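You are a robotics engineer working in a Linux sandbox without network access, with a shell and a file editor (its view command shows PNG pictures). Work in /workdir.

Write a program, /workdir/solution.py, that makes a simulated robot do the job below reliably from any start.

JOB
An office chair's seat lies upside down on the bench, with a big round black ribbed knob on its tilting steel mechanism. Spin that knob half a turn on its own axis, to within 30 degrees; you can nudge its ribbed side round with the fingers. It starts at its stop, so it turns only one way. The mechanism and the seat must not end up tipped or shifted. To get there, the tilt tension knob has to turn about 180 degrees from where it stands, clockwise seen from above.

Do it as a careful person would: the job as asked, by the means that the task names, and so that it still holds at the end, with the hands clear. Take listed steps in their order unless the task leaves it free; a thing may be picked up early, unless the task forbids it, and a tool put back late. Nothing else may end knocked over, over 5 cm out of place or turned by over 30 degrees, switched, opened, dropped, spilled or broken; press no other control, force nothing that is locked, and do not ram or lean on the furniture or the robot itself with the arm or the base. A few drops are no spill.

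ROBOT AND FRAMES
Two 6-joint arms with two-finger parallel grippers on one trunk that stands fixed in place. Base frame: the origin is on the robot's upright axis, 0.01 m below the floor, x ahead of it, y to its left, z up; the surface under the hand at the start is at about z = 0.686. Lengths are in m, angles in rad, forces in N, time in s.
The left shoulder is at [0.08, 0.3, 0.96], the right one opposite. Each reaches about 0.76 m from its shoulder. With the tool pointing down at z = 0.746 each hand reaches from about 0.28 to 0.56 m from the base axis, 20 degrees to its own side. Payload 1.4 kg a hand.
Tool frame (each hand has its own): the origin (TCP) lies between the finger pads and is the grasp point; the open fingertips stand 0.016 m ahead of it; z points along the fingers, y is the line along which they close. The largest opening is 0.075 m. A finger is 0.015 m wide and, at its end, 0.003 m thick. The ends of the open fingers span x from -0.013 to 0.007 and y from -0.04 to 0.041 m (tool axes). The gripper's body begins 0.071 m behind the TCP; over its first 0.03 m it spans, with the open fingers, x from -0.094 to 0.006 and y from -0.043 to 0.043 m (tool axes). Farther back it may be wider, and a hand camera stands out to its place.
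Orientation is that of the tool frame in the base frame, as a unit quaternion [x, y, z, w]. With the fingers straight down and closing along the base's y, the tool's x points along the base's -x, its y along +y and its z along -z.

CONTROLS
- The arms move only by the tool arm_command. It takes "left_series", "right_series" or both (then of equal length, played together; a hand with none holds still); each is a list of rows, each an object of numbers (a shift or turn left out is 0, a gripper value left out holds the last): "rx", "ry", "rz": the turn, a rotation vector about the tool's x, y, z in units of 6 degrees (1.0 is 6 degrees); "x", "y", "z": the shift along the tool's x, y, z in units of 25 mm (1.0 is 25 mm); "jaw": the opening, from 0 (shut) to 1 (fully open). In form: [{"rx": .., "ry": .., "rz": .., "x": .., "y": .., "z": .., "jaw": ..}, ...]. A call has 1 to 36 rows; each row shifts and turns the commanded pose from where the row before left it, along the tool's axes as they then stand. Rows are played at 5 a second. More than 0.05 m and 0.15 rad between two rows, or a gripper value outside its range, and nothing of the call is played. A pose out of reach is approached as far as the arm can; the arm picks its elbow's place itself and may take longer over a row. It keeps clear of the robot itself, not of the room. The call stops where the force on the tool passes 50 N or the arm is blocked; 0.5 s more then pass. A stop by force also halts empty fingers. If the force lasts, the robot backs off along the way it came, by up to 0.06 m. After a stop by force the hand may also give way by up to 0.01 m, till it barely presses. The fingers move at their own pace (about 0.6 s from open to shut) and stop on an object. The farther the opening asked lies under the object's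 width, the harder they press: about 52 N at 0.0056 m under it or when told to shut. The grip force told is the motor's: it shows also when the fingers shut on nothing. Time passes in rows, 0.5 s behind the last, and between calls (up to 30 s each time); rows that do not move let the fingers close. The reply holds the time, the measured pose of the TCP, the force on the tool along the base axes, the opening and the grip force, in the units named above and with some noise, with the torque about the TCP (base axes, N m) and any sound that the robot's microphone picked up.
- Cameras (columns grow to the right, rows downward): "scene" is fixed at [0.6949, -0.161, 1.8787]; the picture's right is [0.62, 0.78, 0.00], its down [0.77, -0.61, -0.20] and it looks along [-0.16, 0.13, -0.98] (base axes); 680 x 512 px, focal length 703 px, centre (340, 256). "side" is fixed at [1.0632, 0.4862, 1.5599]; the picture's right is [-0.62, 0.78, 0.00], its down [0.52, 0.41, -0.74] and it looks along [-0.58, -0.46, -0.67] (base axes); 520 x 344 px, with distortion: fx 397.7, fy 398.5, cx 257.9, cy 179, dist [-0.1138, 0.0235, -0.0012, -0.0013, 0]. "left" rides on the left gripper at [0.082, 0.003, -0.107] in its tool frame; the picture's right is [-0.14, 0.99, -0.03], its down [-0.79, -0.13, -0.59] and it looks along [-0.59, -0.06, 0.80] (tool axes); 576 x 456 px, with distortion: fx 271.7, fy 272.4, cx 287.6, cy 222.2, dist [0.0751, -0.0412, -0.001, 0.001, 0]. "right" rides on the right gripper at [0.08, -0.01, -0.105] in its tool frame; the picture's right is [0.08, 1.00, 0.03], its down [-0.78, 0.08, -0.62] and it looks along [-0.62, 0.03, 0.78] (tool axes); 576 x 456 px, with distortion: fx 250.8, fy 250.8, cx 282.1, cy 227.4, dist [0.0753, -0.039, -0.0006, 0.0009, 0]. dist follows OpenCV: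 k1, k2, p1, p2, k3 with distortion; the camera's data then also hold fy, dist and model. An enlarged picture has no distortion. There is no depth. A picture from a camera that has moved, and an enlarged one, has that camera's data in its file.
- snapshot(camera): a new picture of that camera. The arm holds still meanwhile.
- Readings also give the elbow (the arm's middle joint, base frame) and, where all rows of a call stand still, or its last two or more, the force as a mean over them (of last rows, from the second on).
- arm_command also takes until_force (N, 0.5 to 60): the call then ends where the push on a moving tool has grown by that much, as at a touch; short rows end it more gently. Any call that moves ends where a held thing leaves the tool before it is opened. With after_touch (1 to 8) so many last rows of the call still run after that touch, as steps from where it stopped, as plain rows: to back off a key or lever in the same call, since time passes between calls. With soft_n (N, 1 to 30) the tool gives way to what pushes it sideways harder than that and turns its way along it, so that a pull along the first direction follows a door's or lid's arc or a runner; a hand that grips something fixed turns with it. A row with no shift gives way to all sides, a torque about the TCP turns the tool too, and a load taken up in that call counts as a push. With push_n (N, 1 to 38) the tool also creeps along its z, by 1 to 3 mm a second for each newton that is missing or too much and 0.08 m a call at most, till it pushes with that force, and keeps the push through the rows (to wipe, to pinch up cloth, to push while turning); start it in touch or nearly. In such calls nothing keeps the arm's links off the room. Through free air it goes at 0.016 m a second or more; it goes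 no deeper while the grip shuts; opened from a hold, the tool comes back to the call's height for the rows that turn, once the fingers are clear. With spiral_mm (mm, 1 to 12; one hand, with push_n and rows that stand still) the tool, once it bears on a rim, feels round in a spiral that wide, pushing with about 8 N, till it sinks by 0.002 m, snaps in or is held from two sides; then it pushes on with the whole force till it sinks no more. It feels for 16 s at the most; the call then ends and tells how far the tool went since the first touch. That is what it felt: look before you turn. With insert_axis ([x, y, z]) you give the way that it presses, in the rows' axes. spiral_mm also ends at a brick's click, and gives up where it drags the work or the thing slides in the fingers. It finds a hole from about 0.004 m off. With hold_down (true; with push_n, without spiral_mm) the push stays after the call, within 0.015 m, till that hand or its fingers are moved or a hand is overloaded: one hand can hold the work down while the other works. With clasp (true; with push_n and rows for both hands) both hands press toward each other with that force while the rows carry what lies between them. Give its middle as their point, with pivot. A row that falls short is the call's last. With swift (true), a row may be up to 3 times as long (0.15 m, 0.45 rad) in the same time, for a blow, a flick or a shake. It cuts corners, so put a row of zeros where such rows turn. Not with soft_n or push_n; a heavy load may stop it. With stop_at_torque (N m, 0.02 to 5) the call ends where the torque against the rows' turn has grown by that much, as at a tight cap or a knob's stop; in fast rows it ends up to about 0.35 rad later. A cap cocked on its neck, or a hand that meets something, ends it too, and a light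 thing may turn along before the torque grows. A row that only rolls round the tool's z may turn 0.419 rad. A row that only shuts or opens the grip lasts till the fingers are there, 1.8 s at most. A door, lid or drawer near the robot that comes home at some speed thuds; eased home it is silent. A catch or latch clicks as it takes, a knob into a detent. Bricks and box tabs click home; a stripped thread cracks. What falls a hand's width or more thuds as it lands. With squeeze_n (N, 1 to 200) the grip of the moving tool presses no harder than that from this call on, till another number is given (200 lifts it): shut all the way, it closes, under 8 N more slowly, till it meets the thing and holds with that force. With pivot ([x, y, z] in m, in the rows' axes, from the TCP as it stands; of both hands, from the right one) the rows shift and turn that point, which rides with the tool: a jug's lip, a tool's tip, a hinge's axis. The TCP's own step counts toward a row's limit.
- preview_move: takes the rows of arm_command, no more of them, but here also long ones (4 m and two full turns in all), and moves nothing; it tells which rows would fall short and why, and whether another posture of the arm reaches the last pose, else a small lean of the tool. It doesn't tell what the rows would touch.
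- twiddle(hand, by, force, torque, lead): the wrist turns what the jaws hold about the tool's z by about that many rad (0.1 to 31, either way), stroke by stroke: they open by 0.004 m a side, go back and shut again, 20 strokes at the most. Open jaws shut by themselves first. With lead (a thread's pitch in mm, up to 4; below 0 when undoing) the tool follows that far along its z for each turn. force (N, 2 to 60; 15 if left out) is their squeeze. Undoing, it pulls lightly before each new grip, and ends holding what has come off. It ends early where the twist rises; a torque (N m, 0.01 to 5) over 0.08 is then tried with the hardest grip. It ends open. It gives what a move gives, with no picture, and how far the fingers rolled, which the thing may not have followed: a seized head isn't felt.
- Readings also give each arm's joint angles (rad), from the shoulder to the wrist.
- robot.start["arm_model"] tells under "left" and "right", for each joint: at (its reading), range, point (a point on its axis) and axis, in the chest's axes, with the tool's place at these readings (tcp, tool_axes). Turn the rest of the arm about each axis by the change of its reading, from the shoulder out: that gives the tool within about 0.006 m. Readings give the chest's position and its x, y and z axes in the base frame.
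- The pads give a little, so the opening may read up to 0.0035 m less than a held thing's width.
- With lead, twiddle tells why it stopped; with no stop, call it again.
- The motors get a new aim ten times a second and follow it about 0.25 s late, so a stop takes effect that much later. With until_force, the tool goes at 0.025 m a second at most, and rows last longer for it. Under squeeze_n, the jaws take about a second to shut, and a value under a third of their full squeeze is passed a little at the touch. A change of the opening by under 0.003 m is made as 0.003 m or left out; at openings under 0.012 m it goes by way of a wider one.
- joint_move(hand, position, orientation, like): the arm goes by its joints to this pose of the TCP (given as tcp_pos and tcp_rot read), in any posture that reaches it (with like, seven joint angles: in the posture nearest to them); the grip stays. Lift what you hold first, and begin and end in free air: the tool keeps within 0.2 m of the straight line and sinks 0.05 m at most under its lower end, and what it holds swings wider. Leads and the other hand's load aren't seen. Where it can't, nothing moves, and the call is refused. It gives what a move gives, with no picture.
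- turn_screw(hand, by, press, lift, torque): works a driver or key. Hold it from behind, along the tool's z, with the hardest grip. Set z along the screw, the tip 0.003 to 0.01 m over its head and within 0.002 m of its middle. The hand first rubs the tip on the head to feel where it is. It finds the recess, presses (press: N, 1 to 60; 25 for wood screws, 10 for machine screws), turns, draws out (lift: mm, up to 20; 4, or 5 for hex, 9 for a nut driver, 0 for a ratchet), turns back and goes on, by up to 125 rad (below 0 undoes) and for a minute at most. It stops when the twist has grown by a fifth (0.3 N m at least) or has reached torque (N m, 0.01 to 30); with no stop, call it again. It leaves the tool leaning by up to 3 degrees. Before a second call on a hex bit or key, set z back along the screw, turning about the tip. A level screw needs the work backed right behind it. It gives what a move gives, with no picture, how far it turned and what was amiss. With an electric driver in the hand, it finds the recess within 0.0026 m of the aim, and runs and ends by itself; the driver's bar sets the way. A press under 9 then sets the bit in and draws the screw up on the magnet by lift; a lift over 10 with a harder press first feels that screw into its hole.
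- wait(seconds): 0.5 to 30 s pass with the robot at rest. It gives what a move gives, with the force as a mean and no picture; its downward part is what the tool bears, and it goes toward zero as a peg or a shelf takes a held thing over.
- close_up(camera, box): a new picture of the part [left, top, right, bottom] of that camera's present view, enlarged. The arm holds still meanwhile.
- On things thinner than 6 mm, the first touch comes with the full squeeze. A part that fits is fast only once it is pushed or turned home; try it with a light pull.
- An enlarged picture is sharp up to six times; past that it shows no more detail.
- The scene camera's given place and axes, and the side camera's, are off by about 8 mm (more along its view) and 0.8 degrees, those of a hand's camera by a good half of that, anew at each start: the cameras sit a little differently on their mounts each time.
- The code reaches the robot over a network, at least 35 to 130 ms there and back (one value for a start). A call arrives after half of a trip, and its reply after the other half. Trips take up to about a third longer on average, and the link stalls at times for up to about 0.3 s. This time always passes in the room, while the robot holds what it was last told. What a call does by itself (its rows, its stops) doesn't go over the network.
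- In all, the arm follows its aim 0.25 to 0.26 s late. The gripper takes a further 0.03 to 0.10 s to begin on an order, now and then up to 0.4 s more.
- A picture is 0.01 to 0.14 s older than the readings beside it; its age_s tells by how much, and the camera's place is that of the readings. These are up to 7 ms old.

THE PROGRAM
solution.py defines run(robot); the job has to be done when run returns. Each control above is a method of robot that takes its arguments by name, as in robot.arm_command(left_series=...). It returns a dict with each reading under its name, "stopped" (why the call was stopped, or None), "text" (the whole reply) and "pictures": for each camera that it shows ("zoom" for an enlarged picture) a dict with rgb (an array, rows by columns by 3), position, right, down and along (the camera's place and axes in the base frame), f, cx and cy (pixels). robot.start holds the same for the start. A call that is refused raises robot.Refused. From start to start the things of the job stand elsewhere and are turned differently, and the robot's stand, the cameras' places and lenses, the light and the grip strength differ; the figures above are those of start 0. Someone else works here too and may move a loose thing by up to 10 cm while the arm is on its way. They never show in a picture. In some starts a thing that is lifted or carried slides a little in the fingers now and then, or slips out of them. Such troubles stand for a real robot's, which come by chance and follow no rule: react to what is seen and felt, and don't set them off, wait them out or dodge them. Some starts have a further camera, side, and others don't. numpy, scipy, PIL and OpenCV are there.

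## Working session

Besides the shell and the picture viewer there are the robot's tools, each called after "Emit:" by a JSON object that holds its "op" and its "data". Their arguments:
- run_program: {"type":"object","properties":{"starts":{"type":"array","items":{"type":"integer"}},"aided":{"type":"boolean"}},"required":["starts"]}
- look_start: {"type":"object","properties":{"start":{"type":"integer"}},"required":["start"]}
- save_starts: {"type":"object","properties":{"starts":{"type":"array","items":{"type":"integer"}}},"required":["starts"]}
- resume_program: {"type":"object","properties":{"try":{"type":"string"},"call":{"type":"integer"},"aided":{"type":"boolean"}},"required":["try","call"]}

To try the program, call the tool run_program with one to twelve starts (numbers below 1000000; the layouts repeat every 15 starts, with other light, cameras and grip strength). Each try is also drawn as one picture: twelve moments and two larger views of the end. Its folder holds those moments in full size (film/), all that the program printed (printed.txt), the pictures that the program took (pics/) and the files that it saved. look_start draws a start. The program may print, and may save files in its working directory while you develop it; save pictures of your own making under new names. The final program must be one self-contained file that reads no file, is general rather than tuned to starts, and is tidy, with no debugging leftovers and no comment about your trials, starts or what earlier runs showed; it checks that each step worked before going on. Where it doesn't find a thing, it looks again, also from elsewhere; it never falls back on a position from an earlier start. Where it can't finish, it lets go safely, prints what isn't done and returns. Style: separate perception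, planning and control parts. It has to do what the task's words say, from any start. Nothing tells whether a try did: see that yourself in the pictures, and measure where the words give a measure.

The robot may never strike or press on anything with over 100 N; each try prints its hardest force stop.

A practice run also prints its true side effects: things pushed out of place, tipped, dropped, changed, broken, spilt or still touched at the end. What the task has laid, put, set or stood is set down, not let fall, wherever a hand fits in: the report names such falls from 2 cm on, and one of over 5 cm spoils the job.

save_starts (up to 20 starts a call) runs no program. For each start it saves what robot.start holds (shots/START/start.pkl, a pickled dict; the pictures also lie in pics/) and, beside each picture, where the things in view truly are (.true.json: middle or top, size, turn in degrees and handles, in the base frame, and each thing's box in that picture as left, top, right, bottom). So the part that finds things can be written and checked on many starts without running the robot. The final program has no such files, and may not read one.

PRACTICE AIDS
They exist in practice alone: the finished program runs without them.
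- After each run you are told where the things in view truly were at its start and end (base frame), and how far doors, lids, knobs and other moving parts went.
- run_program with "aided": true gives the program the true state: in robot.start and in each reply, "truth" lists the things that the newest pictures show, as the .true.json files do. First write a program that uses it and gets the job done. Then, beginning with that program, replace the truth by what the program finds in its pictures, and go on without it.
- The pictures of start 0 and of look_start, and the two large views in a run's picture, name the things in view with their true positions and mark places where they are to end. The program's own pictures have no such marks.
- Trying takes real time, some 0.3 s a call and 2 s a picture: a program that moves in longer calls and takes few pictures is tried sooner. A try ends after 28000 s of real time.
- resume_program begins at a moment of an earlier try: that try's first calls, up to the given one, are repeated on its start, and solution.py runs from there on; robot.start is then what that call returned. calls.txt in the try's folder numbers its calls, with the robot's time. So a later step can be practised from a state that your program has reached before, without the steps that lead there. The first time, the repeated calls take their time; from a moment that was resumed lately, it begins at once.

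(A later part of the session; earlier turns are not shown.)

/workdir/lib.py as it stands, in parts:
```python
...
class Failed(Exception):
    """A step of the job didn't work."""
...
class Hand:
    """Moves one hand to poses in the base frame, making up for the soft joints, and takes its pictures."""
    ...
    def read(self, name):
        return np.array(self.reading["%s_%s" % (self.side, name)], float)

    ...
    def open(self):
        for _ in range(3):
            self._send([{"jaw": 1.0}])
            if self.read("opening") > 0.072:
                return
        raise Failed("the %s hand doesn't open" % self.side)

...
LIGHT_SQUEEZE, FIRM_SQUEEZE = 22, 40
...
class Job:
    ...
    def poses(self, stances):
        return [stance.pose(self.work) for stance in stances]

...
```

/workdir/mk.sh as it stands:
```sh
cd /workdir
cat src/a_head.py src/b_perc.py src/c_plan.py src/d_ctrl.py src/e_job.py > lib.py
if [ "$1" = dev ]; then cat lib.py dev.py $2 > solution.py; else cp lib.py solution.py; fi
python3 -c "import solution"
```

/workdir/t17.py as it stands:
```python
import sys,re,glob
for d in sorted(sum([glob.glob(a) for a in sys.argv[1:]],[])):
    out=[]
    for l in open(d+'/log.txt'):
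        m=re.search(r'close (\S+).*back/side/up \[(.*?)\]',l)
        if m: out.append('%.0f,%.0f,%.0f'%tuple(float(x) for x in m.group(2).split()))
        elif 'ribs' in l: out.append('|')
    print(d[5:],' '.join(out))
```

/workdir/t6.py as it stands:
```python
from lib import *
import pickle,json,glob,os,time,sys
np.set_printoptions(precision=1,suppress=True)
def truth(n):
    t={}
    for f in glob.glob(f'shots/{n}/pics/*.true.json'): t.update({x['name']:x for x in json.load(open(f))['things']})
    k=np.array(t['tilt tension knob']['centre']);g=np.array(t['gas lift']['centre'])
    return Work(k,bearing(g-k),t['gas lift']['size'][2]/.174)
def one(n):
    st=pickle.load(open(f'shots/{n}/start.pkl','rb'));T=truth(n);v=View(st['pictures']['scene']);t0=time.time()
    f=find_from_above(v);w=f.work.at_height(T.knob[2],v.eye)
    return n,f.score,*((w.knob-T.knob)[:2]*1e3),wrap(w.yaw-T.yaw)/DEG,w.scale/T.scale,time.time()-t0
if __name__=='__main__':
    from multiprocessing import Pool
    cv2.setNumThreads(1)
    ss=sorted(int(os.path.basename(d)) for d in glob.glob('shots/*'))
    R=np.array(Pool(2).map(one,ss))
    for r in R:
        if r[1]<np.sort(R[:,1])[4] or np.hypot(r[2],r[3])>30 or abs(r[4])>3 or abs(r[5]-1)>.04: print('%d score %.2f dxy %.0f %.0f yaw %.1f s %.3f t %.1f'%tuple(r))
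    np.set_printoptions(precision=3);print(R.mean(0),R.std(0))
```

Emit:
{"op": "run_program", "data": {"starts": [44,55,66,73,16,74,97,11], "aided": true}}

```text
start 44: the program ran to its end; ended at 146 s after 75 calls; force stops 0; side effects: none; picture: runs/015_start44/film.png
truly, at the start (base frame, m): tilt tension knob middle [0.618, -0.076, 0.913], turned to 0.0 degrees (shut 0.0, open 720.0); chair seat middle [0.566, -0.042, 0.79], turned 58.0 degrees; machine screw middle [0.536, -0.129, 0.829], turned -132.0 degrees; left-hand loop armrest middle [0.479, -0.587, 0.805], turned -116.0 degrees; machine screw middle [0.457, -0.552, 0.75], turned -150.0 degrees; seat height lever middle [0.66, 0.159, 0.872], turned to -0.0 degrees (shut 0.0, open 9.0); machine screw middle [0.448, -0.577, 0.75], turned 98.0 degrees; tilt housing middle [0.578, -0.051, 0.857], turned to -0.0 degrees (shut 0.0, open 10.0); chair tilt mechanism middle [0.56, -0.04, 0.845], turned 58.0 degrees; gas lift middle [0.539, -0.026, 0.967], turned 42.0 degrees; machine screw middle [0.426, -0.614, 0.75], turned 68.0 degrees; machine screw middle [0.472, -0.613, 0.75], turned -12.0 degrees; right-hand loop armrest middle [0.44, -0.622, 0.791], turned -119.0 degrees; machine screw middle [0.692, -0.058, 0.835], turned 58.0 degrees; long cross-head screwdriver middle [0.733, -0.012, 0.838], turned 134.0 degrees; mobile phone middle [0.778, -0.365, 0.749], turned 144.0 degrees
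truly, at the end (base frame, m): tilt tension knob middle [0.617, -0.077, 0.912], turned to 182.5 degrees (shut 0.0, open 720.0); chair seat middle [0.566, -0.042, 0.79], turned 58.0 degrees; seat height lever middle [0.661, 0.158, 0.872], turned to -0.0 degrees (shut 0.0, open 9.0); machine screw middle [0.536, -0.129, 0.829], turned -132.0 degrees; gas lift middle [0.538, -0.026, 0.967], turned 42.0 degrees; gas lift outer tube middle [0.538, -0.026, 1.16], slid to -0.0 (shut 0.0, open 0.106); chair tilt mechanism middle [0.56, -0.04, 0.845], turned 58.0 degrees; left-hand loop armrest middle [0.479, -0.587, 0.805], turned -116.0 degrees; tilt housing middle [0.577, -0.051, 0.857], turned to -0.0 degrees (shut 0.0, open 10.0); long cross-head screwdriver middle [0.733, -0.012, 0.838], turned 134.0 degrees; machine screw middle [0.457, -0.552, 0.75], turned -150.0 degrees; machine screw middle [0.448, -0.577, 0.75], turned 98.0 degrees; machine screw middle [0.426, -0.614, 0.75], turned 68.0 degrees; right-hand loop armrest middle [0.44, -0.622, 0.791], turned -119.0 degrees
truly, parts that move: tilt tension knob turns from 0 (shut) to 720 (open) degrees: 0 at the start, 0 to 182.5 on the way, 182.5 at the end; seat height lever turns from 0 (shut) to 9 (open) degrees: -0 at the start, -0 to -0 on the way, -0 at the end; tilt housing turns from 0 (shut) to 10 (open) degrees: -0 at the start, -0 to -0 on the way, -0 at the end; gas lift outer tube slides from 0 (shut) to 106 (open) mm: -0 at the start, -0 to -0 on the way, -0 at the end
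The knob is turned by 179 degrees clockwise. The mechanism stayed in place.

start 55: the program ran to its end; ended at 150 s after 73 calls; force stops 0; side effects: none; picture: runs/015_start55/film.png
truly, at the start (base frame, m): tilt tension knob middle [0.625, -0.007, 0.921], turned to 0.0 degrees (shut 0.0, open 720.0); chair seat middle [0.57, 0.022, 0.797], turned 63.0 degrees; left-hand loop armrest middle [0.534, -0.533, 0.812], turned -111.0 degrees; seat height lever middle [0.646, 0.233, 0.88], turned to -0.0 degrees (shut 0.0, open 9.0); machine screw middle [0.509, -0.5, 0.756], turned -144.0 degrees; machine screw middle [0.501, -0.526, 0.756], turned 104.0 degrees; machine screw middle [0.548, -0.069, 0.836], turned -127.0 degrees; machine screw middle [0.482, -0.565, 0.756], turned 74.0 degrees; gas lift middle [0.541, 0.036, 0.975], turned 47.0 degrees; right-hand loop armrest middle [0.497, -0.571, 0.797], turned -113.0 degrees; machine screw middle [0.529, -0.56, 0.756], turned -6.0 degrees; chair tilt mechanism middle [0.564, 0.024, 0.852], turned 63.0 degrees; tilt housing middle [0.583, 0.014, 0.864], turned to -0.0 degrees (shut 0.0, open 10.0); long cross-head screwdriver middle [0.735, 0.068, 0.845], turned 139.0 degrees; gas lift outer tube middle [0.541, 0.036, 1.169], slid to -0.0 (shut 0.0, open 0.107); machine screw middle [0.698, 0.018, 0.842], turned 63.0 degrees
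truly, at the end (base frame, m): tilt tension knob middle [0.625, -0.008, 0.92], turned to 180.4 degrees (shut 0.0, open 720.0); chair seat middle [0.57, 0.022, 0.797], turned 63.0 degrees; seat height lever middle [0.647, 0.231, 0.88], turned to -0.0 degrees (shut 0.0, open 9.0); gas lift middle [0.541, 0.035, 0.975], turned 47.0 degrees; chair tilt mechanism middle [0.564, 0.023, 0.852], turned 63.0 degrees; tilt housing middle [0.583, 0.014, 0.864], turned to -0.0 degrees (shut 0.0, open 10.0); long cross-head screwdriver middle [0.735, 0.068, 0.845], turned 139.0 degrees; left-hand loop armrest middle [0.534, -0.533, 0.812], turned -111.0 degrees; machine screw middle [0.548, -0.069, 0.836], turned -127.0 degrees; machine screw middle [0.509, -0.5, 0.756], turned -144.0 degrees; machine screw middle [0.501, -0.526, 0.756], turned 104.0 degrees; gas lift outer tube middle [0.541, 0.035, 1.169], slid to -0.0 (shut 0.0, open 0.107); machine screw middle [0.698, 0.018, 0.842], turned 63.0 degrees; right-hand loop armrest middle [0.497, -0.571, 0.797], turned -113.0 degrees; machine screw middle [0.482, -0.565, 0.756], turned 74.0 degrees; machine screw middle [0.529, -0.56, 0.756], turned -6.0 degrees
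truly, parts that move: tilt tension knob turns from 0 (shut) to 720 (open) degrees: 0 at the start, 0 to 180.4 on the way, 180.4 at the end; seat height lever turns from 0 (shut) to 9 (open) degrees: -0 at the start, -0 to -0 on the way, -0 at the end; tilt housing turns from 0 (shut) to 10 (open) degrees: -0 at the start, -0 to -0 on the way, -0 at the end; gas lift outer tube slides from 0 (shut) to 107 (open) mm: -0 at the start, -0 to -0 on the way, -0 at the end
The knob is turned by 181 degrees clockwise. The mechanism stayed in place.

start 66: the program ran to its end; ended at 148 s after 73 calls; force stops 0; side effects: none; picture: runs/015_start66/film.png
truly, at the start (base frame, m): tilt tension knob middle [0.581, 0.108, 0.79], turned to 0.0 degrees (shut 0.0, open 720.0); chair seat middle [0.531, 0.13, 0.682], turned 66.0 degrees; left-hand loop armrest middle [0.521, -0.352, 0.695], turned -108.0 degrees; gas lift outer tube middle [0.506, 0.141, 1.005], slid to -0.0 (shut 0.0, open 0.093); right-hand loop armrest middle [0.491, -0.387, 0.682], turned -111.0 degrees; machine screw middle [0.498, -0.325, 0.646], turned -142.0 degrees; machine screw middle [0.493, -0.347, 0.646], turned 106.0 degrees; machine screw middle [0.478, -0.382, 0.646], turned 76.0 degrees; small trim screw middle [0.478, -0.41, 0.644], turned 5.0 degrees; machine screw middle [0.522, -0.378, 0.646], turned 133.0 degrees; small trim screw middle [0.505, -0.423, 0.644], turned 75.0 degrees; gas lift middle [0.506, 0.141, 0.837], turned 50.0 degrees; blue rag middle [0.246, -0.564, 0.645], its own corners [[0.255, -0.67, 0.645], [0.349, -0.558, 0.645], [0.239, -0.462, 0.646], [0.145, -0.574, 0.645]], 100% lying open; tilt housing middle [0.543, 0.124, 0.74], turned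 to -0.0 degrees (shut 0.0, open 10.0); machine screw middle [0.516, 0.051, 0.716], turned -125.0 degrees; chair tilt mechanism middle [0.527, 0.132, 0.73], turned 66.0 degrees
truly, at the end (base frame, m): tilt tension knob middle [0.581, 0.107, 0.789], turned to 180.1 degrees (shut 0.0, open 720.0); chair seat middle [0.531, 0.13, 0.682], turned 66.0 degrees; gas lift outer tube middle [0.506, 0.141, 1.005], slid to -0.0 (shut 0.0, open 0.093); gas lift middle [0.506, 0.141, 0.837], turned 50.0 degrees; tilt housing middle [0.543, 0.124, 0.74], turned to -0.0 degrees (shut 0.0, open 10.0); chair tilt mechanism middle [0.526, 0.132, 0.73], turned 66.0 degrees; machine screw middle [0.516, 0.051, 0.716], turned -125.0 degrees; left-hand loop armrest middle [0.521, -0.352, 0.695], turned -108.0 degrees; right-hand loop armrest middle [0.491, -0.387, 0.682], turned -111.0 degrees; seat height lever middle [0.59, 0.316, 0.754], turned to -0.0 degrees (shut 0.0, open 9.0); machine screw middle [0.478, -0.382, 0.646], turned 76.0 degrees; machine screw middle [0.493, -0.347, 0.646], turned 106.0 degrees; machine screw middle [0.498, -0.325, 0.646], turned -142.0 degrees
truly, parts that move: tilt tension knob turns from 0 (shut) to 720 (open) degrees: 0 at the start, 0 to 180.1 on the way, 180.1 at the end; gas lift outer tube slides from 0 (shut) to 93 (open) mm: -0 at the start, -0 to -0 on the way, -0 at the end; tilt housing turns from 0 (shut) to 10 (open) degrees: -0 at the start, -0 to -0 on the way, -0 at the end; seat height lever turns from 0 (shut) to 9 (open) degrees: -0 at the start, -0 to -0 on the way, -0 at the end
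The knob is turned by 180 degrees clockwise. The mechanism stayed in place.

start 73: the program ran to its end; ended at 150 s after 73 calls; force stops 0; side effects: none; picture: runs/015_start73/film.png
truly, at the start (base frame, m): tilt tension knob middle [0.628, -0.062, 0.801], turned to 0.0 degrees (shut 0.0, open 720.0); chair seat middle [0.582, -0.033, 0.693], turned 58.0 degrees; left-hand loop armrest middle [0.507, -0.513, 0.707], turned -116.0 degrees; machine screw middle [0.556, -0.11, 0.727], turned -132.0 degrees; machine screw middle [0.489, -0.482, 0.657], turned -144.0 degrees; machine screw middle [0.479, -0.505, 0.657], turned 99.0 degrees; gas lift middle [0.558, -0.019, 0.849], turned 42.0 degrees; right-hand loop armrest middle [0.467, -0.535, 0.693], turned -120.0 degrees; seat height lever middle [0.664, 0.145, 0.765], turned to -0.0 degrees (shut 0.0, open 9.0); machine screw middle [0.501, -0.537, 0.657], turned -11.0 degrees; gas lift outer tube middle [0.558, -0.019, 1.019], slid to -0.0 (shut 0.0, open 0.094); tilt housing middle [0.593, -0.04, 0.752], turned to -0.0 degrees (shut 0.0, open 10.0); chair tilt mechanism middle [0.577, -0.031, 0.741], turned 58.0 degrees; small trim screw middle [0.483, -0.58, 0.655], turned -163.0 degrees; machine screw middle [0.693, -0.046, 0.733], turned 58.0 degrees; long cross-head screwdriver middle [0.729, -0.006, 0.734], turned 134.0 degrees
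truly, at the end (base frame, m): tilt tension knob middle [0.627, -0.063, 0.801], turned to 181.6 degrees (shut 0.0, open 720.0); chair seat middle [0.582, -0.033, 0.693], turned 58.0 degrees; seat height lever middle [0.665, 0.144, 0.765], turned to -0.0 degrees (shut 0.0, open 9.0); gas lift middle [0.557, -0.019, 0.849], turned 42.0 degrees; gas lift outer tube middle [0.557, -0.019, 1.019], slid to -0.0 (shut 0.0, open 0.094); chair tilt mechanism middle [0.576, -0.031, 0.741], turned 58.0 degrees; tilt housing middle [0.592, -0.041, 0.752], turned to -0.0 degrees (shut 0.0, open 10.0); long cross-head screwdriver middle [0.73, -0.006, 0.734], turned 134.0 degrees; machine screw middle [0.556, -0.11, 0.727], turned -132.0 degrees; left-hand loop armrest middle [0.507, -0.513, 0.707], turned -116.0 degrees
truly, parts that move: tilt tension knob turns from 0 (shut) to 720 (open) degrees: 0 at the start, 0 to 181.6 on the way, 181.6 at the end; seat height lever turns from 0 (shut) to 9 (open) degrees: -0 at the start, -0 to -0 on the way, -0 at the end; gas lift outer tube slides from 0 (shut) to 94 (open) mm: -0 at the start, -0 to -0 on the way, -0 at the end; tilt housing turns from 0 (shut) to 10 (open) degrees: -0 at the start, -0 to -0 on the way, -0 at the end
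The knob is turned by 179 degrees clockwise. The mechanism stayed in place.

start 16: the program ran to its end; ended at 166 s after 85 calls; force stops 0; side effects: none; picture: runs/015_start16/film.png
truly, at the start (base frame, m): tilt tension knob middle [0.614, -0.026, 0.794], turned to 0.0 degrees (shut 0.0, open 720.0); chair seat middle [0.567, 0.001, 0.686], turned 60.0 degrees; gas lift outer tube middle [0.542, 0.015, 1.011], slid to -0.0 (shut 0.0, open 0.093); gas lift middle [0.542, 0.015, 0.841], turned 44.0 degrees; machine screw middle [0.543, -0.077, 0.72], turned -130.0 degrees; tilt housing middle [0.578, -0.006, 0.744], turned to -0.0 degrees (shut 0.0, open 10.0); chair tilt mechanism middle [0.562, 0.003, 0.734], turned 60.0 degrees
truly, at the end (base frame, m): tilt tension knob middle [0.613, -0.027, 0.793], turned to 179.1 degrees (shut 0.0, open 720.0); chair seat middle [0.567, 0.001, 0.686], turned 60.0 degrees; gas lift outer tube middle [0.542, 0.014, 1.011], slid to -0.0 (shut 0.0, open 0.093); gas lift middle [0.542, 0.014, 0.841], turned 44.0 degrees; tilt housing middle [0.577, -0.006, 0.744], turned to -0.0 degrees (shut 0.0, open 10.0); left-hand loop armrest middle [0.509, -0.481, 0.699], turned -114.0 degrees; chair tilt mechanism middle [0.561, 0.003, 0.734], turned 60.0 degrees; machine screw middle [0.543, -0.076, 0.72], turned -130.0 degrees
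truly, parts that move: tilt tension knob turns from 0 (shut) to 720 (open) degrees: 0 at the start, 0 to 179.1 on the way, 179.1 at the end; gas lift outer tube slides from 0 (shut) to 93 (open) mm: -0 at the start, -0 to -0 on the way, -0 at the end; tilt housing turns from 0 (shut) to 10 (open) degrees: -0 at the start, -0 to -0 on the way, -0 at the end; seat height lever turns from 0 (shut) to 9 (open) degrees: -0 at the start, -0 to -0 on the way, -0 at the end
The knob is turned by 177 degrees clockwise. The mechanism stayed in place.

start 74: the program ran to its end; ended at 146 s after 79 calls; force stops 0; side effects: none; picture: runs/015_start74/film.png
truly, at the start (base frame, m): tilt tension knob middle [0.618, -0.076, 0.913], turned to 0.0 degrees (shut 0.0, open 720.0); chair seat middle [0.566, -0.042, 0.79], turned 58.0 degrees; machine screw middle [0.536, -0.129, 0.829], turned -132.0 degrees; left-hand loop armrest middle [0.479, -0.587, 0.805], turned -116.0 degrees; machine screw middle [0.457, -0.552, 0.75], turned -150.0 degrees; seat height lever middle [0.66, 0.159, 0.872], turned to -0.0 degrees (shut 0.0, open 9.0); machine screw middle [0.448, -0.577, 0.75], turned 98.0 degrees; tilt housing middle [0.578, -0.051, 0.857], turned to -0.0 degrees (shut 0.0, open 10.0); chair tilt mechanism middle [0.56, -0.04, 0.845], turned 58.0 degrees; gas lift middle [0.539, -0.026, 0.967], turned 42.0 degrees; machine screw middle [0.426, -0.614, 0.75], turned 68.0 degrees; machine screw middle [0.472, -0.613, 0.75], turned -12.0 degrees; right-hand loop armrest middle [0.44, -0.622, 0.791], turned -119.0 degrees; machine screw middle [0.692, -0.058, 0.835], turned 58.0 degrees; long cross-head screwdriver middle [0.733, -0.012, 0.838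], turned 134.0 degrees; mobile phone middle [0.778, -0.365, 0.749], turned 144.0 degrees
truly, at the end (base frame, m): tilt tension knob middle [0.618, -0.076, 0.912], turned to 181.2 degrees (shut 0.0, open 720.0); chair seat middle [0.566, -0.042, 0.79], turned 58.0 degrees; seat height lever middle [0.66, 0.159, 0.872], turned to -0.0 degrees (shut 0.0, open 9.0); machine screw middle [0.536, -0.129, 0.829], turned -132.0 degrees; gas lift middle [0.539, -0.026, 0.967], turned 42.0 degrees; gas lift outer tube middle [0.539, -0.026, 1.16], slid to -0.0 (shut 0.0, open 0.106); chair tilt mechanism middle [0.561, -0.04, 0.845], turned 58.0 degrees; left-hand loop armrest middle [0.479, -0.587, 0.805], turned -116.0 degrees; tilt housing middle [0.578, -0.051, 0.857], turned to -0.0 degrees (shut 0.0, open 10.0); long cross-head screwdriver middle [0.733, -0.012, 0.838], turned 134.0 degrees; machine screw middle [0.457, -0.552, 0.75], turned -150.0 degrees; machine screw middle [0.448, -0.577, 0.75], turned 98.0 degrees; machine screw middle [0.426, -0.614, 0.75], turned 68.0 degrees; right-hand loop armrest middle [0.44, -0.622, 0.791], turned -119.0 degrees
truly, parts that move: tilt tension knob turns from 0 (shut) to 720 (open) degrees: 0 at the start, 0 to 181.2 on the way, 181.2 at the end; seat height lever turns from 0 (shut) to 9 (open) degrees: -0 at the start, -0 to -0 on the way, -0 at the end; tilt housing turns from 0 (shut) to 10 (open) degrees: -0 at the start, -0 to -0 on the way, -0 at the end; gas lift outer tube slides from 0 (shut) to 106 (open) mm: -0 at the start, -0 to -0 on the way, -0 at the end
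The knob is turned by 178 degrees clockwise. The mechanism stayed in place.

start 97: the program ran to its end; ended at 145 s after 73 calls; force stops 0; side effects: none; picture: runs/015_start97/film.png
truly, at the start (base frame, m): tilt tension knob middle [0.549, -0.01, 0.907], turned to 0.0 degrees (shut 0.0, open 720.0); chair seat middle [0.59, -0.057, 0.784], turned -139.0 degrees; seat height lever middle [0.441, -0.223, 0.866], turned to -0.0 degrees (shut 0.0, open 9.0); long cross-head screwdriver middle [0.42, -0.037, 0.831], turned -63.0 degrees; flat washer middle [0.46, 0.554, 0.739], turned 142.0 degrees; flat washer middle [0.409, 0.564, 0.739], turned 143.0 degrees; machine screw middle [0.473, -0.005, 0.829], turned -139.0 degrees; tilt housing middle [0.58, -0.045, 0.851], turned to -0.0 degrees (shut 0.0, open 10.0); chair tilt mechanism middle [0.594, -0.061, 0.839], turned -139.0 degrees; gas lift middle [0.611, -0.08, 0.961], turned -155.0 degrees; machine screw middle [0.674, 0.527, 0.747], turned -155.0 degrees; machine screw middle [0.644, 0.019, 0.823], turned 23.0 degrees; chair castor middle [0.505, 0.643, 0.763], turned -132.0 degrees; castor wheel middle [0.484, 0.656, 0.747], turned to 0.2 degrees (shut 0.0, open 360.0); gas lift outer tube middle [0.611, -0.08, 1.155], slid to -0.0 (shut 0.0, open 0.107); machine screw middle [0.709, 0.524, 0.747], turned 50.0 degrees
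truly, at the end (base frame, m): tilt tension knob middle [0.549, -0.009, 0.907], turned to 182.9 degrees (shut 0.0, open 720.0); chair seat middle [0.59, -0.057, 0.784], turned -139.0 degrees; seat height lever middle [0.441, -0.223, 0.866], turned to -0.0 degrees (shut 0.0, open 9.0); long cross-head screwdriver middle [0.42, -0.037, 0.831], turned -63.0 degrees; machine screw middle [0.473, -0.005, 0.829], turned -139.0 degrees; tilt housing middle [0.58, -0.045, 0.851], turned to -0.0 degrees (shut 0.0, open 10.0); chair tilt mechanism middle [0.594, -0.061, 0.839], turned -139.0 degrees; gas lift middle [0.611, -0.08, 0.961], turned -155.0 degrees; machine screw middle [0.644, 0.019, 0.823], turned 23.0 degrees; gas lift outer tube middle [0.611, -0.08, 1.155], slid to -0.0 (shut 0.0, open 0.107); flat washer middle [0.409, 0.564, 0.739], turned 143.0 degrees; flat washer middle [0.46, 0.554, 0.739], turned 142.0 degrees
truly, parts that move: tilt tension knob turns from 0 (shut) to 720 (open) degrees: 0 at the start, 0 to 182.9 on the way, 182.9 at the end; seat height lever turns from 0 (shut) to 9 (open) degrees: -0 at the start, -0 to -0 on the way, -0 at the end; tilt housing turns from 0 (shut) to 10 (open) degrees: -0 at the start, -0 to -0 on the way, -0 at the end; castor wheel turns from 0 (shut) to 360 (open) degrees: 0.2 at the start, 0.2 to 0.2 on the way, 0.2 at the end; gas lift outer tube slides from 0 (shut) to 107 (open) mm: -0 at the start, -0 to -0 on the way, -0 at the end
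The knob is turned by 184 degrees clockwise. The mechanism stayed in place.

start 11: the program ran to its end; ended at 147 s after 68 calls; force stops 0; side effects: none; picture: runs/015_start11/film.png
truly, at the start (base frame, m): tilt tension knob middle [0.538, -0.06, 0.791], turned to 0.0 degrees (shut 0.0, open 720.0); chair seat middle [0.494, -0.029, 0.685], turned 55.0 degrees; gas lift outer tube middle [0.472, -0.014, 1.005], slid to -0.0 (shut 0.0, open 0.092); gas lift middle [0.472, -0.014, 0.838], turned 39.0 degrees; machine screw middle [0.465, -0.103, 0.718], turned -135.0 degrees; tilt housing middle [0.505, -0.037, 0.742], turned to -0.0 degrees (shut 0.0, open 10.0); chair tilt mechanism middle [0.49, -0.026, 0.732], turned 55.0 degrees; seat height lever middle [0.584, 0.142, 0.756], turned to -0.0 degrees (shut 0.0, open 9.0); machine screw middle [0.603, -0.047, 0.723], turned 55.0 degrees
truly, at the end (base frame, m): tilt tension knob middle [0.538, -0.06, 0.791], turned to 177.4 degrees (shut 0.0, open 720.0); chair seat middle [0.494, -0.029, 0.685], turned 55.0 degrees; gas lift outer tube middle [0.472, -0.014, 1.005], slid to -0.0 (shut 0.0, open 0.092); gas lift middle [0.472, -0.014, 0.838], turned 39.0 degrees; tilt housing middle [0.505, -0.037, 0.742], turned to -0.0 degrees (shut 0.0, open 10.0); chair tilt mechanism middle [0.49, -0.026, 0.732], turned 55.0 degrees; machine screw middle [0.465, -0.103, 0.718], turned -135.0 degrees; left-hand loop armrest middle [0.398, -0.498, 0.698], turned -119.0 degrees; seat height lever middle [0.584, 0.142, 0.756], turned to -0.0 degrees (shut 0.0, open 9.0); machine screw middle [0.381, -0.467, 0.649], turned -152.0 degrees; machine screw middle [0.371, -0.488, 0.649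], turned 96.0 degrees; right-hand loop armrest middle [0.362, -0.526, 0.685], turned -121.0 degrees
truly, parts that move: tilt tension knob turns from 0 (shut) to 720 (open) degrees: 0 at the start, 0 to 177.4 on the way, 177.4 at the end; gas lift outer tube slides from 0 (shut) to 92 (open) mm: -0 at the start, -0 to -0 on the way, -0 at the end; tilt housing turns from 0 (shut) to 10 (open) degrees: -0 at the start, -0 to -0 on the way, -0 at the end; seat height lever turns from 0 (shut) to 9 (open) degrees: -0 at the start, -0 to -0 on the way, -0 at the end
The knob is turned by 177 degrees clockwise. The mechanism stayed in place.
```

```bash
cd /workdir && python3 summ2.py 'runs/015*'; python3 t17.py 'runs/015*'; grep -H -E "camoff|above" runs/015*/log.txt | awk '{printf "%s %s %s; ", substr($1,15,3),$2,$3}'; echo; grep -h "grip " runs/015*/log.txt | awk 'NR%8==0'
```

```text
015_start11   n10 calls49 open/s 58.2±0.5 grip 18 Tz 0.08/0.13 F 12 s 0.992>0.996 err [ 2.5  0.  -0.2] [3.6 3.  2.5] look ['0.48'] close 0.48 ribs 0.45
015_start16   n13 calls62 open/s 58.4±0.4 grip 20 Tz 0.11/0.21 F 8 s 0.987>1.003 err [ 3.3  0.1 -1.4] [2.2 2.1 9.2] look ['0.44'] close 0.53 ribs 0.55
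015_start44   n11 calls54 open/s 58.4±0.4 grip 23 Tz 0.12/0.23 F 16 s 0.994>1.002 err [ 2.2 -0.3 -0. ] [2.1 2.4 5.8] look ['0.44'] close 0.51 ribs 0.67
015_start55   n11 calls53 open/s 58.2±0.4 grip 20 Tz 0.06/0.09 F 11 s 1.020>0.998 err [ 1.7 -0.  -0.4] [3.6 1.3 2.4] look ['0.46'] close 0.51 ribs 0.75
015_start66   n11 calls53 open/s 58.4±0.5 grip 20 Tz 0.12/0.26 F 15 s 0.992>1.003 err [ 2.7  0.3 -1. ] [2.3 1.9 2.1] look ['0.45'] close 0.58 ribs 0.70
015_start73   n11 calls53 open/s 58.5±0.4 grip 21 Tz 0.11/0.24 F 16 s 0.999>1.003 err [ 2.8  0.3 -0.7] [3.2 2.5 1.6] look ['0.50'] close 0.57 ribs 0.70
015_start74   n11 calls56 open/s 58.3±0.6 grip 23 Tz 0.17/0.26 F 14 s 1.007>1.000 err [ 2.6  0.1 -0.5] [3.3 2.6 7.8] look ['0.46'] close 0.50 ribs 0.69
015_start97   n11 calls53 open/s 58.3±0.4 grip 22 Tz 0.13/0.28 F 9 s 1.011>0.998 err [ 2.8  0.1 -0.8] [1.9 1.9 2.9] look ['0.46'] close 0.47 ribs 0.48
015_start11 113,6,39 62,2,6 37,-0,-1 2,-2,2 | -0,3,-1 | 6,0,-0 | -0,0,0 | 4,-1,-0 | 1,0,-0 | 4,-1,-0 | 4,1,-2 | 4,0,-0 | -1,-1,0 | 3,-0,-0 | 102,4,29 |
015_start16 93,-13,40 61,2,5 33,-3,1 4,2,-1 | 4,1,-0 | 5,-0,-3 | 3,0,-1 | 5,-1,-3 | 3,0,-2 | 2,1,-2 | 2,-2,0 | 3,2,-9 2,-0,3 | 2,0,1 | 3,-1,0 | 4,-1,-1 | 2,1,-2 | 5,-1,-2 | 93,-4,23 |
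015_start44 104,2,39 64,1,4 33,4,-1 2,-2,6 3,-1,1 | 1,1,-1 | 3,-0,-1 | 1,-0,-0 | 4,-1,-2 | 2,0,-1 | 2,0,-2 | 2,0,1 | 4,-1,-1 | 2,0,-2 | 2,0,0 | 2,-1,0 | 99,1,32 |
015_start55 92,4,13 64,-1,2 33,2,-0 2,1,-1 | -0,0,1 | 2,1,-0 | 3,1,-2 | -1,-1,1 | 1,0,-0 | 2,-1,-1 | 2,0,0 | 1,-0,-0 | 3,-0,-1 | 2,-0,-1 | 2,-1,0 | 95,0,29 |
015_start66 94,-4,35 62,-6,8 35,-1,-2 4,2,-1 | 1,1,-1 | 4,-1,-2 | 2,1,-0 | 3,-1,-0 | 3,-1,-1 | 2,1,-1 | 4,-1,-0 | 3,1,-2 | 2,1,0 | 2,-0,-2 | 3,0,-1 | 97,0,24 |
015_start73 109,7,38 62,1,2 33,-1,4 4,-1,2 | -0,2,-1 | 4,-1,-1 | 2,0,-1 | 3,1,-1 | 3,0,-1 | 3,-0,-0 | 2,-0,-1 | 2,-0,-1 | 3,1,-1 | 2,-0,-1 | 4,1,-1 | 97,-1,26 |
015_start74 97,-2,36 58,3,5 33,2,2 4,1,-7 3,-3,8 3,-0,4 | -0,2,-4 3,1,-3 | 4,0,1 | 3,0,-1 | 3,-0,-1 | 1,-1,-1 | 2,-0,-0 | 3,1,-1 | 1,1,-1 | 3,0,-1 | 2,-0,0 | 4,-0,-1 | 98,5,23 |
015_start97 110,-1,29 62,-0,1 32,1,1 4,2,-1 | 4,-1,-3 | 2,0,-1 | 4,-0,-1 | 3,-0,-0 | 1,-0,-0 | 4,1,-0 | 2,-0,-1 | 1,-1,-0 | 2,0,-0 | 3,0,-1 | 2,0,-0 | 90,-4,36 |
11/ above 0.52; 11/ above 0.52; 11/ camoff 0.65; 11/ above 0.54; 16/ above 0.50; 16/ above 0.50; 16/ camoff 0.61; 16/ above 0.53; 44/ above 0.51; 44/ above 0.51; 44/ camoff 0.54; 44/ above 0.51; 55/ above 0.44; 55/ above 0.41; 55/ camoff 0.66; 55/ above 0.43; 66/ above 0.45; 66/ above 0.45; 66/ camoff 0.64; 66/ above 0.45; 73/ above 0.44; 73/ above 0.43; 73/ camoff 0.63; 73/ above 0.45; 74/ above 0.49; 74/ above 0.48; 74/ camoff 0.62; 74/ above 0.51; 97/ above 0.44; 97/ above 0.45; 97/ camoff 0.67; 97/ above 0.47; 
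    grip right room 25.2 az 280.9 pitch 28
    grip right room 13.5 az 270.2 pitch 24
    grip right room 24.0 az 256.2 pitch 20
    grip right room 19.1 az 254.8 pitch 20
    grip right room 14.3 az 270.2 pitch 20
    grip right room 11.4 az 259.7 pitch 20
    grip right room 24.6 az 261.7 pitch 24
    grip left room 52.9 az 127.8 pitch 32
```

```bash
cd /workdir && grep -E "rows|ribs" runs/015_start16/log.txt | sed -E 's/lag.*F \[/F[/; s/ d\[.*//' | sed -n 6,48p; grep "grip " runs/015_start16/log.txt | tail -1; sed -n 14,36p runs/015_start74/log.txt | cut -c1-118
```

```text
t32 rows 4     F[-2.9 -1.4  0.3] Tz 0.01 open 75.0 0.0   KNOB 0.0
    ribs 1.4 clarity 0.66 (before: 0.0)
t34 rows 1 jaw F[ 6.2 -0.5  0.5] Tz -0.05 open 56.0 19.8   KNOB 0.0
t36 rows 12     F[ 1.4 -2.7  1.3] Tz 0.11 open 56.0 20.2   KNOB 13.2
t37 rows 1 jaw F[-0.1 -1.3 -1.0] Tz 0.13 open 75.0 0.1   KNOB 13.3
t41 rows 13     F[ 3.1  1.0 -0.2] Tz -0.07 open 75.0 0.1   KNOB 13.3
    ribs -11.2 clarity 0.58 (before: 0.0)
t43 rows 1 jaw F[-6.7  0.3  0.1] Tz -0.02 open 56.8 20.6   KNOB 13.2
t46 rows 12     F[ 0.2 -3.7 -3.1] Tz 0.21 open 56.6 20.1   KNOB 27.2
t47 rows 1 jaw F[ 0.2 -0.8 -2.0] Tz 0.11 open 74.8 0.5   KNOB 27.2
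t50 rows 13     F[-11.3  -2.7   1.8] Tz -0.08 open 74.7 0.0   KNOB 27.2
    ribs 5.5 clarity 0.69 (before: 12.6)
t52 rows 1 jaw F[-5.2  0.2 -1.2] Tz 0.06 open 56.4 21.0   KNOB 27.2
t55 rows 13     F[ 2.0 -4.0  1.6] Tz 0.2 open 56.4 21.0   KNOB 41.0
t56 rows 1 jaw F[-0.1 -0.1 -1.5] Tz 0.07 open 75.0 0.0   KNOB 41.1
t59 rows 13     F[-12.8  -2.2   2.0] Tz -0.03 open 75.0 0.1   KNOB 41.0
    ribs -9.7 clarity 0.66 (before: 25.9)
t61 rows 1 jaw F[-3.4  0.5 -0.5] Tz 0.06 open 56.5 20.0   KNOB 40.9
t64 rows 13     F[ 0.1 -4.1  3.0] Tz 0.21 open 56.5 20.8   KNOB 55.3
t66 rows 1 jaw F[ 3.0 -0.9 -1.0] Tz 0.06 open 74.7 1.1   KNOB 55.4
t69 rows 13     F[-6.3 -1.0  2.2] Tz -0.06 open 74.5 0.0   KNOB 55.4
    ribs 6.5 clarity 0.55 (before: 41.1)
t71 rows 1 jaw F[ 6.2  0.8 -0.2] Tz -0.05 open 56.6 18.3   KNOB 55.4
t74 rows 13     F[ 0.7 -1.6 -0.2] Tz 0.05 open 56.6 18.7   KNOB 69.4
t75 rows 1 jaw F[ 2.1  1.1 -1.7] Tz 0.15 open 74.8 1.2   KNOB 69.4
t78 rows 13     F[-9.4 -1.2  2.3] Tz -0.06 open 74.6 0.1   KNOB 69.4
    ribs -8.0 clarity 0.67 (before: 54.9)
t80 rows 1 jaw F[ 6.0  1.1  0.1] Tz -0.04 open 56.1 20.5   KNOB 69.5
t83 rows 13     F[-6.7 -2.9  2.2] Tz 0.02 open 56.1 20.3   KNOB 83.8
t84 rows 1 jaw F[-3.3 -0.6 -1.2] Tz 0.06 open 75.0 0.0   KNOB 83.8
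t87 rows 13     F[-9.1 -1.6  1.9] Tz -0.07 open 75.0 0.3   KNOB 83.8
    ribs 8.2 clarity 0.64 (before: 69.4)
t89 rows 1 jaw F[-6.2 -0.4 -0.3] Tz 0.02 open 56.9 20.4   KNOB 83.7
t93 rows 13     F[ 1.6 -1.3  0.1] Tz 0.12 open 56.8 20.5   KNOB 97.8
t94 rows 1 jaw F[ 1.8  1.1 -3.1] Tz 0.09 open 74.9 0.8   KNOB 97.8
t97 rows 13     F[-5.6 -0.9  2.8] Tz -0.09 open 74.8 0.1   KNOB 97.8
    ribs -5.5 clarity 0.56 (before: 83.2)
t99 rows 1 jaw F[ 3.0  1.2 -0.2] Tz 0.0 open 55.5 20.3   KNOB 98.3
t102 rows 13     F[ 1.8 -1.7 -0.8] Tz 0.1 open 55.5 20.1   KNOB 112.5
t103 rows 1 jaw F[ 2.5  0.0 -1.1] Tz 0.07 open 74.7 0.7   KNOB 112.5
t106 rows 13     F[ 6.6  0.8 -2.2] Tz -0.06 open 74.5 0.1   KNOB 112.5
t109 rows 8     F[-8.7 -2.2  2.2] Tz -0.03 open 74.5 0.0   KNOB 112.5
    ribs 9.8 clarity 0.59 (before: 96.9)
    grip right room 13.5 az 270.2 pitch 24
t28 rows 6     lag [ 0.5  2.4 -4.5] [ 0.4  0.2  0.5] F [-13.1   3.1  -1.8] Tz -0.04 open 74.9 0.0   KNOB 0.0 d[ 0.0  0
    close 0.56 [614.2 -79.0 919.4] yaw 145.9 s 1.105 [ 2.2  2.4] TCP back/side/up [96.8 -2.5 35.7]
    grip right room 24.6 az 261.7 pitch 24
t30 rows 7     lag [-1.1  2.3 -4.2] [ 0.5  0.7  0.5] F [-13.5   1.2  -0.9] Tz -0.06 open 74.9 0.0   KNOB 0.0 d[ 0.0  0
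    close 0.59 [615.7 -80.8 918.2] yaw 146.5 s 1.105 [ 1.4  2.9] TCP back/side/up [ 58.0   2.7   5.1]
t32 rows 4     lag [ 2.5  1.6 -5.3] [-0.6  0.1 -0.4] F [-7.8  0.1 -1.3] Tz 0.06 open 74.9 0.0   KNOB 0.0 d[ 0.0  0.0  
    close 0.60 [615.7 -80.5 917.3] yaw 146.0 s 1.105 [ 1.9  2.8] TCP back/side/up [ 33.0   1.5   1.5]
t33 rows 4     lag [-0.1  1.5 -4.1] [-0.2  0.1  0.2] F [ 0.6 -0.8  0.6] Tz 0.09 open 74.9 0.1   KNOB 0.0 d[ 0.0  0.0  
    close 0.64 [615.2 -80.1 916.0] yaw 146.7 s 1.105 [ 1.1  2.6] TCP back/side/up [ 3.7  1.0 -6.7]
t36 rows 10     lag [ -1.2   1.8 -12.7] [-0.4  1.2 -0.1] F [-4.4 -1.2  0.8] Tz 0.05 open 74.9 0.0   KNOB 0.0 d[ 0.0  0
    close 0.57 [615.1 -79.5 916.2] yaw 146.9 s 1.105 [ 1.9  3.1] TCP back/side/up [ 2.7 -2.6  7.8]
t39 rows 10     lag [ 1.0  2.3 -8.8] [-0.3  0.5 -0.3] F [-7.1 -1.8  0.9] Tz 0.07 open 74.9 0.0   KNOB 0.0 d[ 0.0  0.0 
    close 0.59 [615.3 -79.2 916.0] yaw 147.0 s 1.105 [ 2.2  3.1] TCP back/side/up [ 3.3 -0.4  4.1]
    ribs -0.1 clarity 0.75 (before: 0.0)
t40 rows 1 jaw lag [ 1.7  1.9  0.2] [ 0.0 -0.6  0.2] F [-3.7 -1.7 -0.1] Tz 0.02 open 63.4 22.5   KNOB 0.1 d[ 0.0  0.0 
t44 rows 13     lag [-1.1  0.6  8.8] [-0.3 -0.5 -0.4] F [ 8.3 -0.4 -0.9] Tz 0.22 open 63.4 21.9   KNOB 17.8 d[ 0.0  0.
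t45 rows 1 jaw lag [-1.5  0.9  9.0] [-0.3 -0.5 -0.2] F [ 6.9  1.1 -2.0] Tz 0.08 open 74.9 0.0   KNOB 17.8 d[ 0.0  0.0 
t48 rows 13     lag [ 0.7 -1.5 -1.3] [ 0.5  0.1  0.4] F [ 7.9 -0.8  0.4] Tz -0.03 open 74.9 0.0   KNOB 17.8 d[ 0.0  0.
    close 0.60 [616.6 -83.1 916.5] yaw 146.1 s 1.100 [ 2.2  2.9] TCP back/side/up [-0.3  2.0 -4.2]
t50 rows 8     lag [ 1.1 -1.1 -1.1] [ 0.2 -0.1  0.0] F [ 2.6  0.0  0.2] Tz -0.05 open 74.9 0.0   KNOB 17.8 d[ 0.0  0.0
    close 0.62 [616.5 -84.1 916.2] yaw 146.2 s 1.100 [ 1.7  2.6] TCP back/side/up [ 2.8  0.6 -3.4]
    ribs 12.1 clarity 0.75 (before: 0.0)
t52 rows 1 jaw lag [-0.2 -1.3 -1.6] [ 0.3  0.5  0.1] F [-2.0  1.0 -0.4] Tz -0.03 open 64.6 22.5   KNOB 17.8 d[ 0.0  0.
```

```bash
cd /workdir && cat > faults.py <<'E'

_run2 = run
def run(robot):
    global find_from_above, find_from_lookout, LIGHT_SQUEEZE
    k = [x for x in robot.start['truth'] if x['name'] == 'tilt tension knob'][0]['centre']
    n = min(KN, key=lambda n: np.linalg.norm(np.subtract(KN[n], k)))
    ffa, ffl, fol, cnt = find_from_above, find_from_lookout, Hand.follow, [0]
    if n in (3, 7): find_from_above = lambda c, v: None if c in ('scene', 'side') else ffa(c, v)
    if n == 0: find_from_above = lambda c, v: None if c == 'scene' else ffa(c, v)
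    if n == 4:
        def follow(self, poses, **kw):
            if self.read('opening') < .07:
                cnt[0] += 1
                if cnt[0] == 3:
                    fol(self, poses[:3], **kw); raise Failed('injected')
            fol(self, poses, **kw)
        Hand.follow = follow
    if n == 5:
        def find_from_lookout(v, s):
            w = ffl(v, s); cnt[0] += 1
            return replace(w, knob=w.knob + [-.06, -.07, 0]) if cnt[0] == 1 else w
    if n == 8: LIGHT_SQUEEZE = 1
    _run2(robot)
E
python3 - <<'E'
from t6 import truth
open('faults.py','a').write('KN = %r\n'%{n:truth(n).knob.round(3).tolist() for n in range(15)})
E
sh mk.sh dev faults.py; tail -1 faults.py
```

```text
KN = {0: [0.585, -0.04, 0.839], 1: [0.614, -0.026, 0.794], 2: [0.67, 0.019, 0.887], 3: [0.616, -0.107, 0.924], 4: [0.651, -0.036, 0.898], 5: [0.562, 0.078, 0.786], 6: [0.581, 0.108, 0.79], 7: [0.549, -0.01, 0.907], 8: [0.664, -0.051, 0.897], 9: [0.668, 0.009, 0.914], 10: [0.625, -0.007, 0.921], 11: [0.538, -0.06, 0.791], 12: [0.591, 0.035, 0.8], 13: [0.628, -0.062, 0.801], 14: [0.618, -0.076, 0.913]}
```

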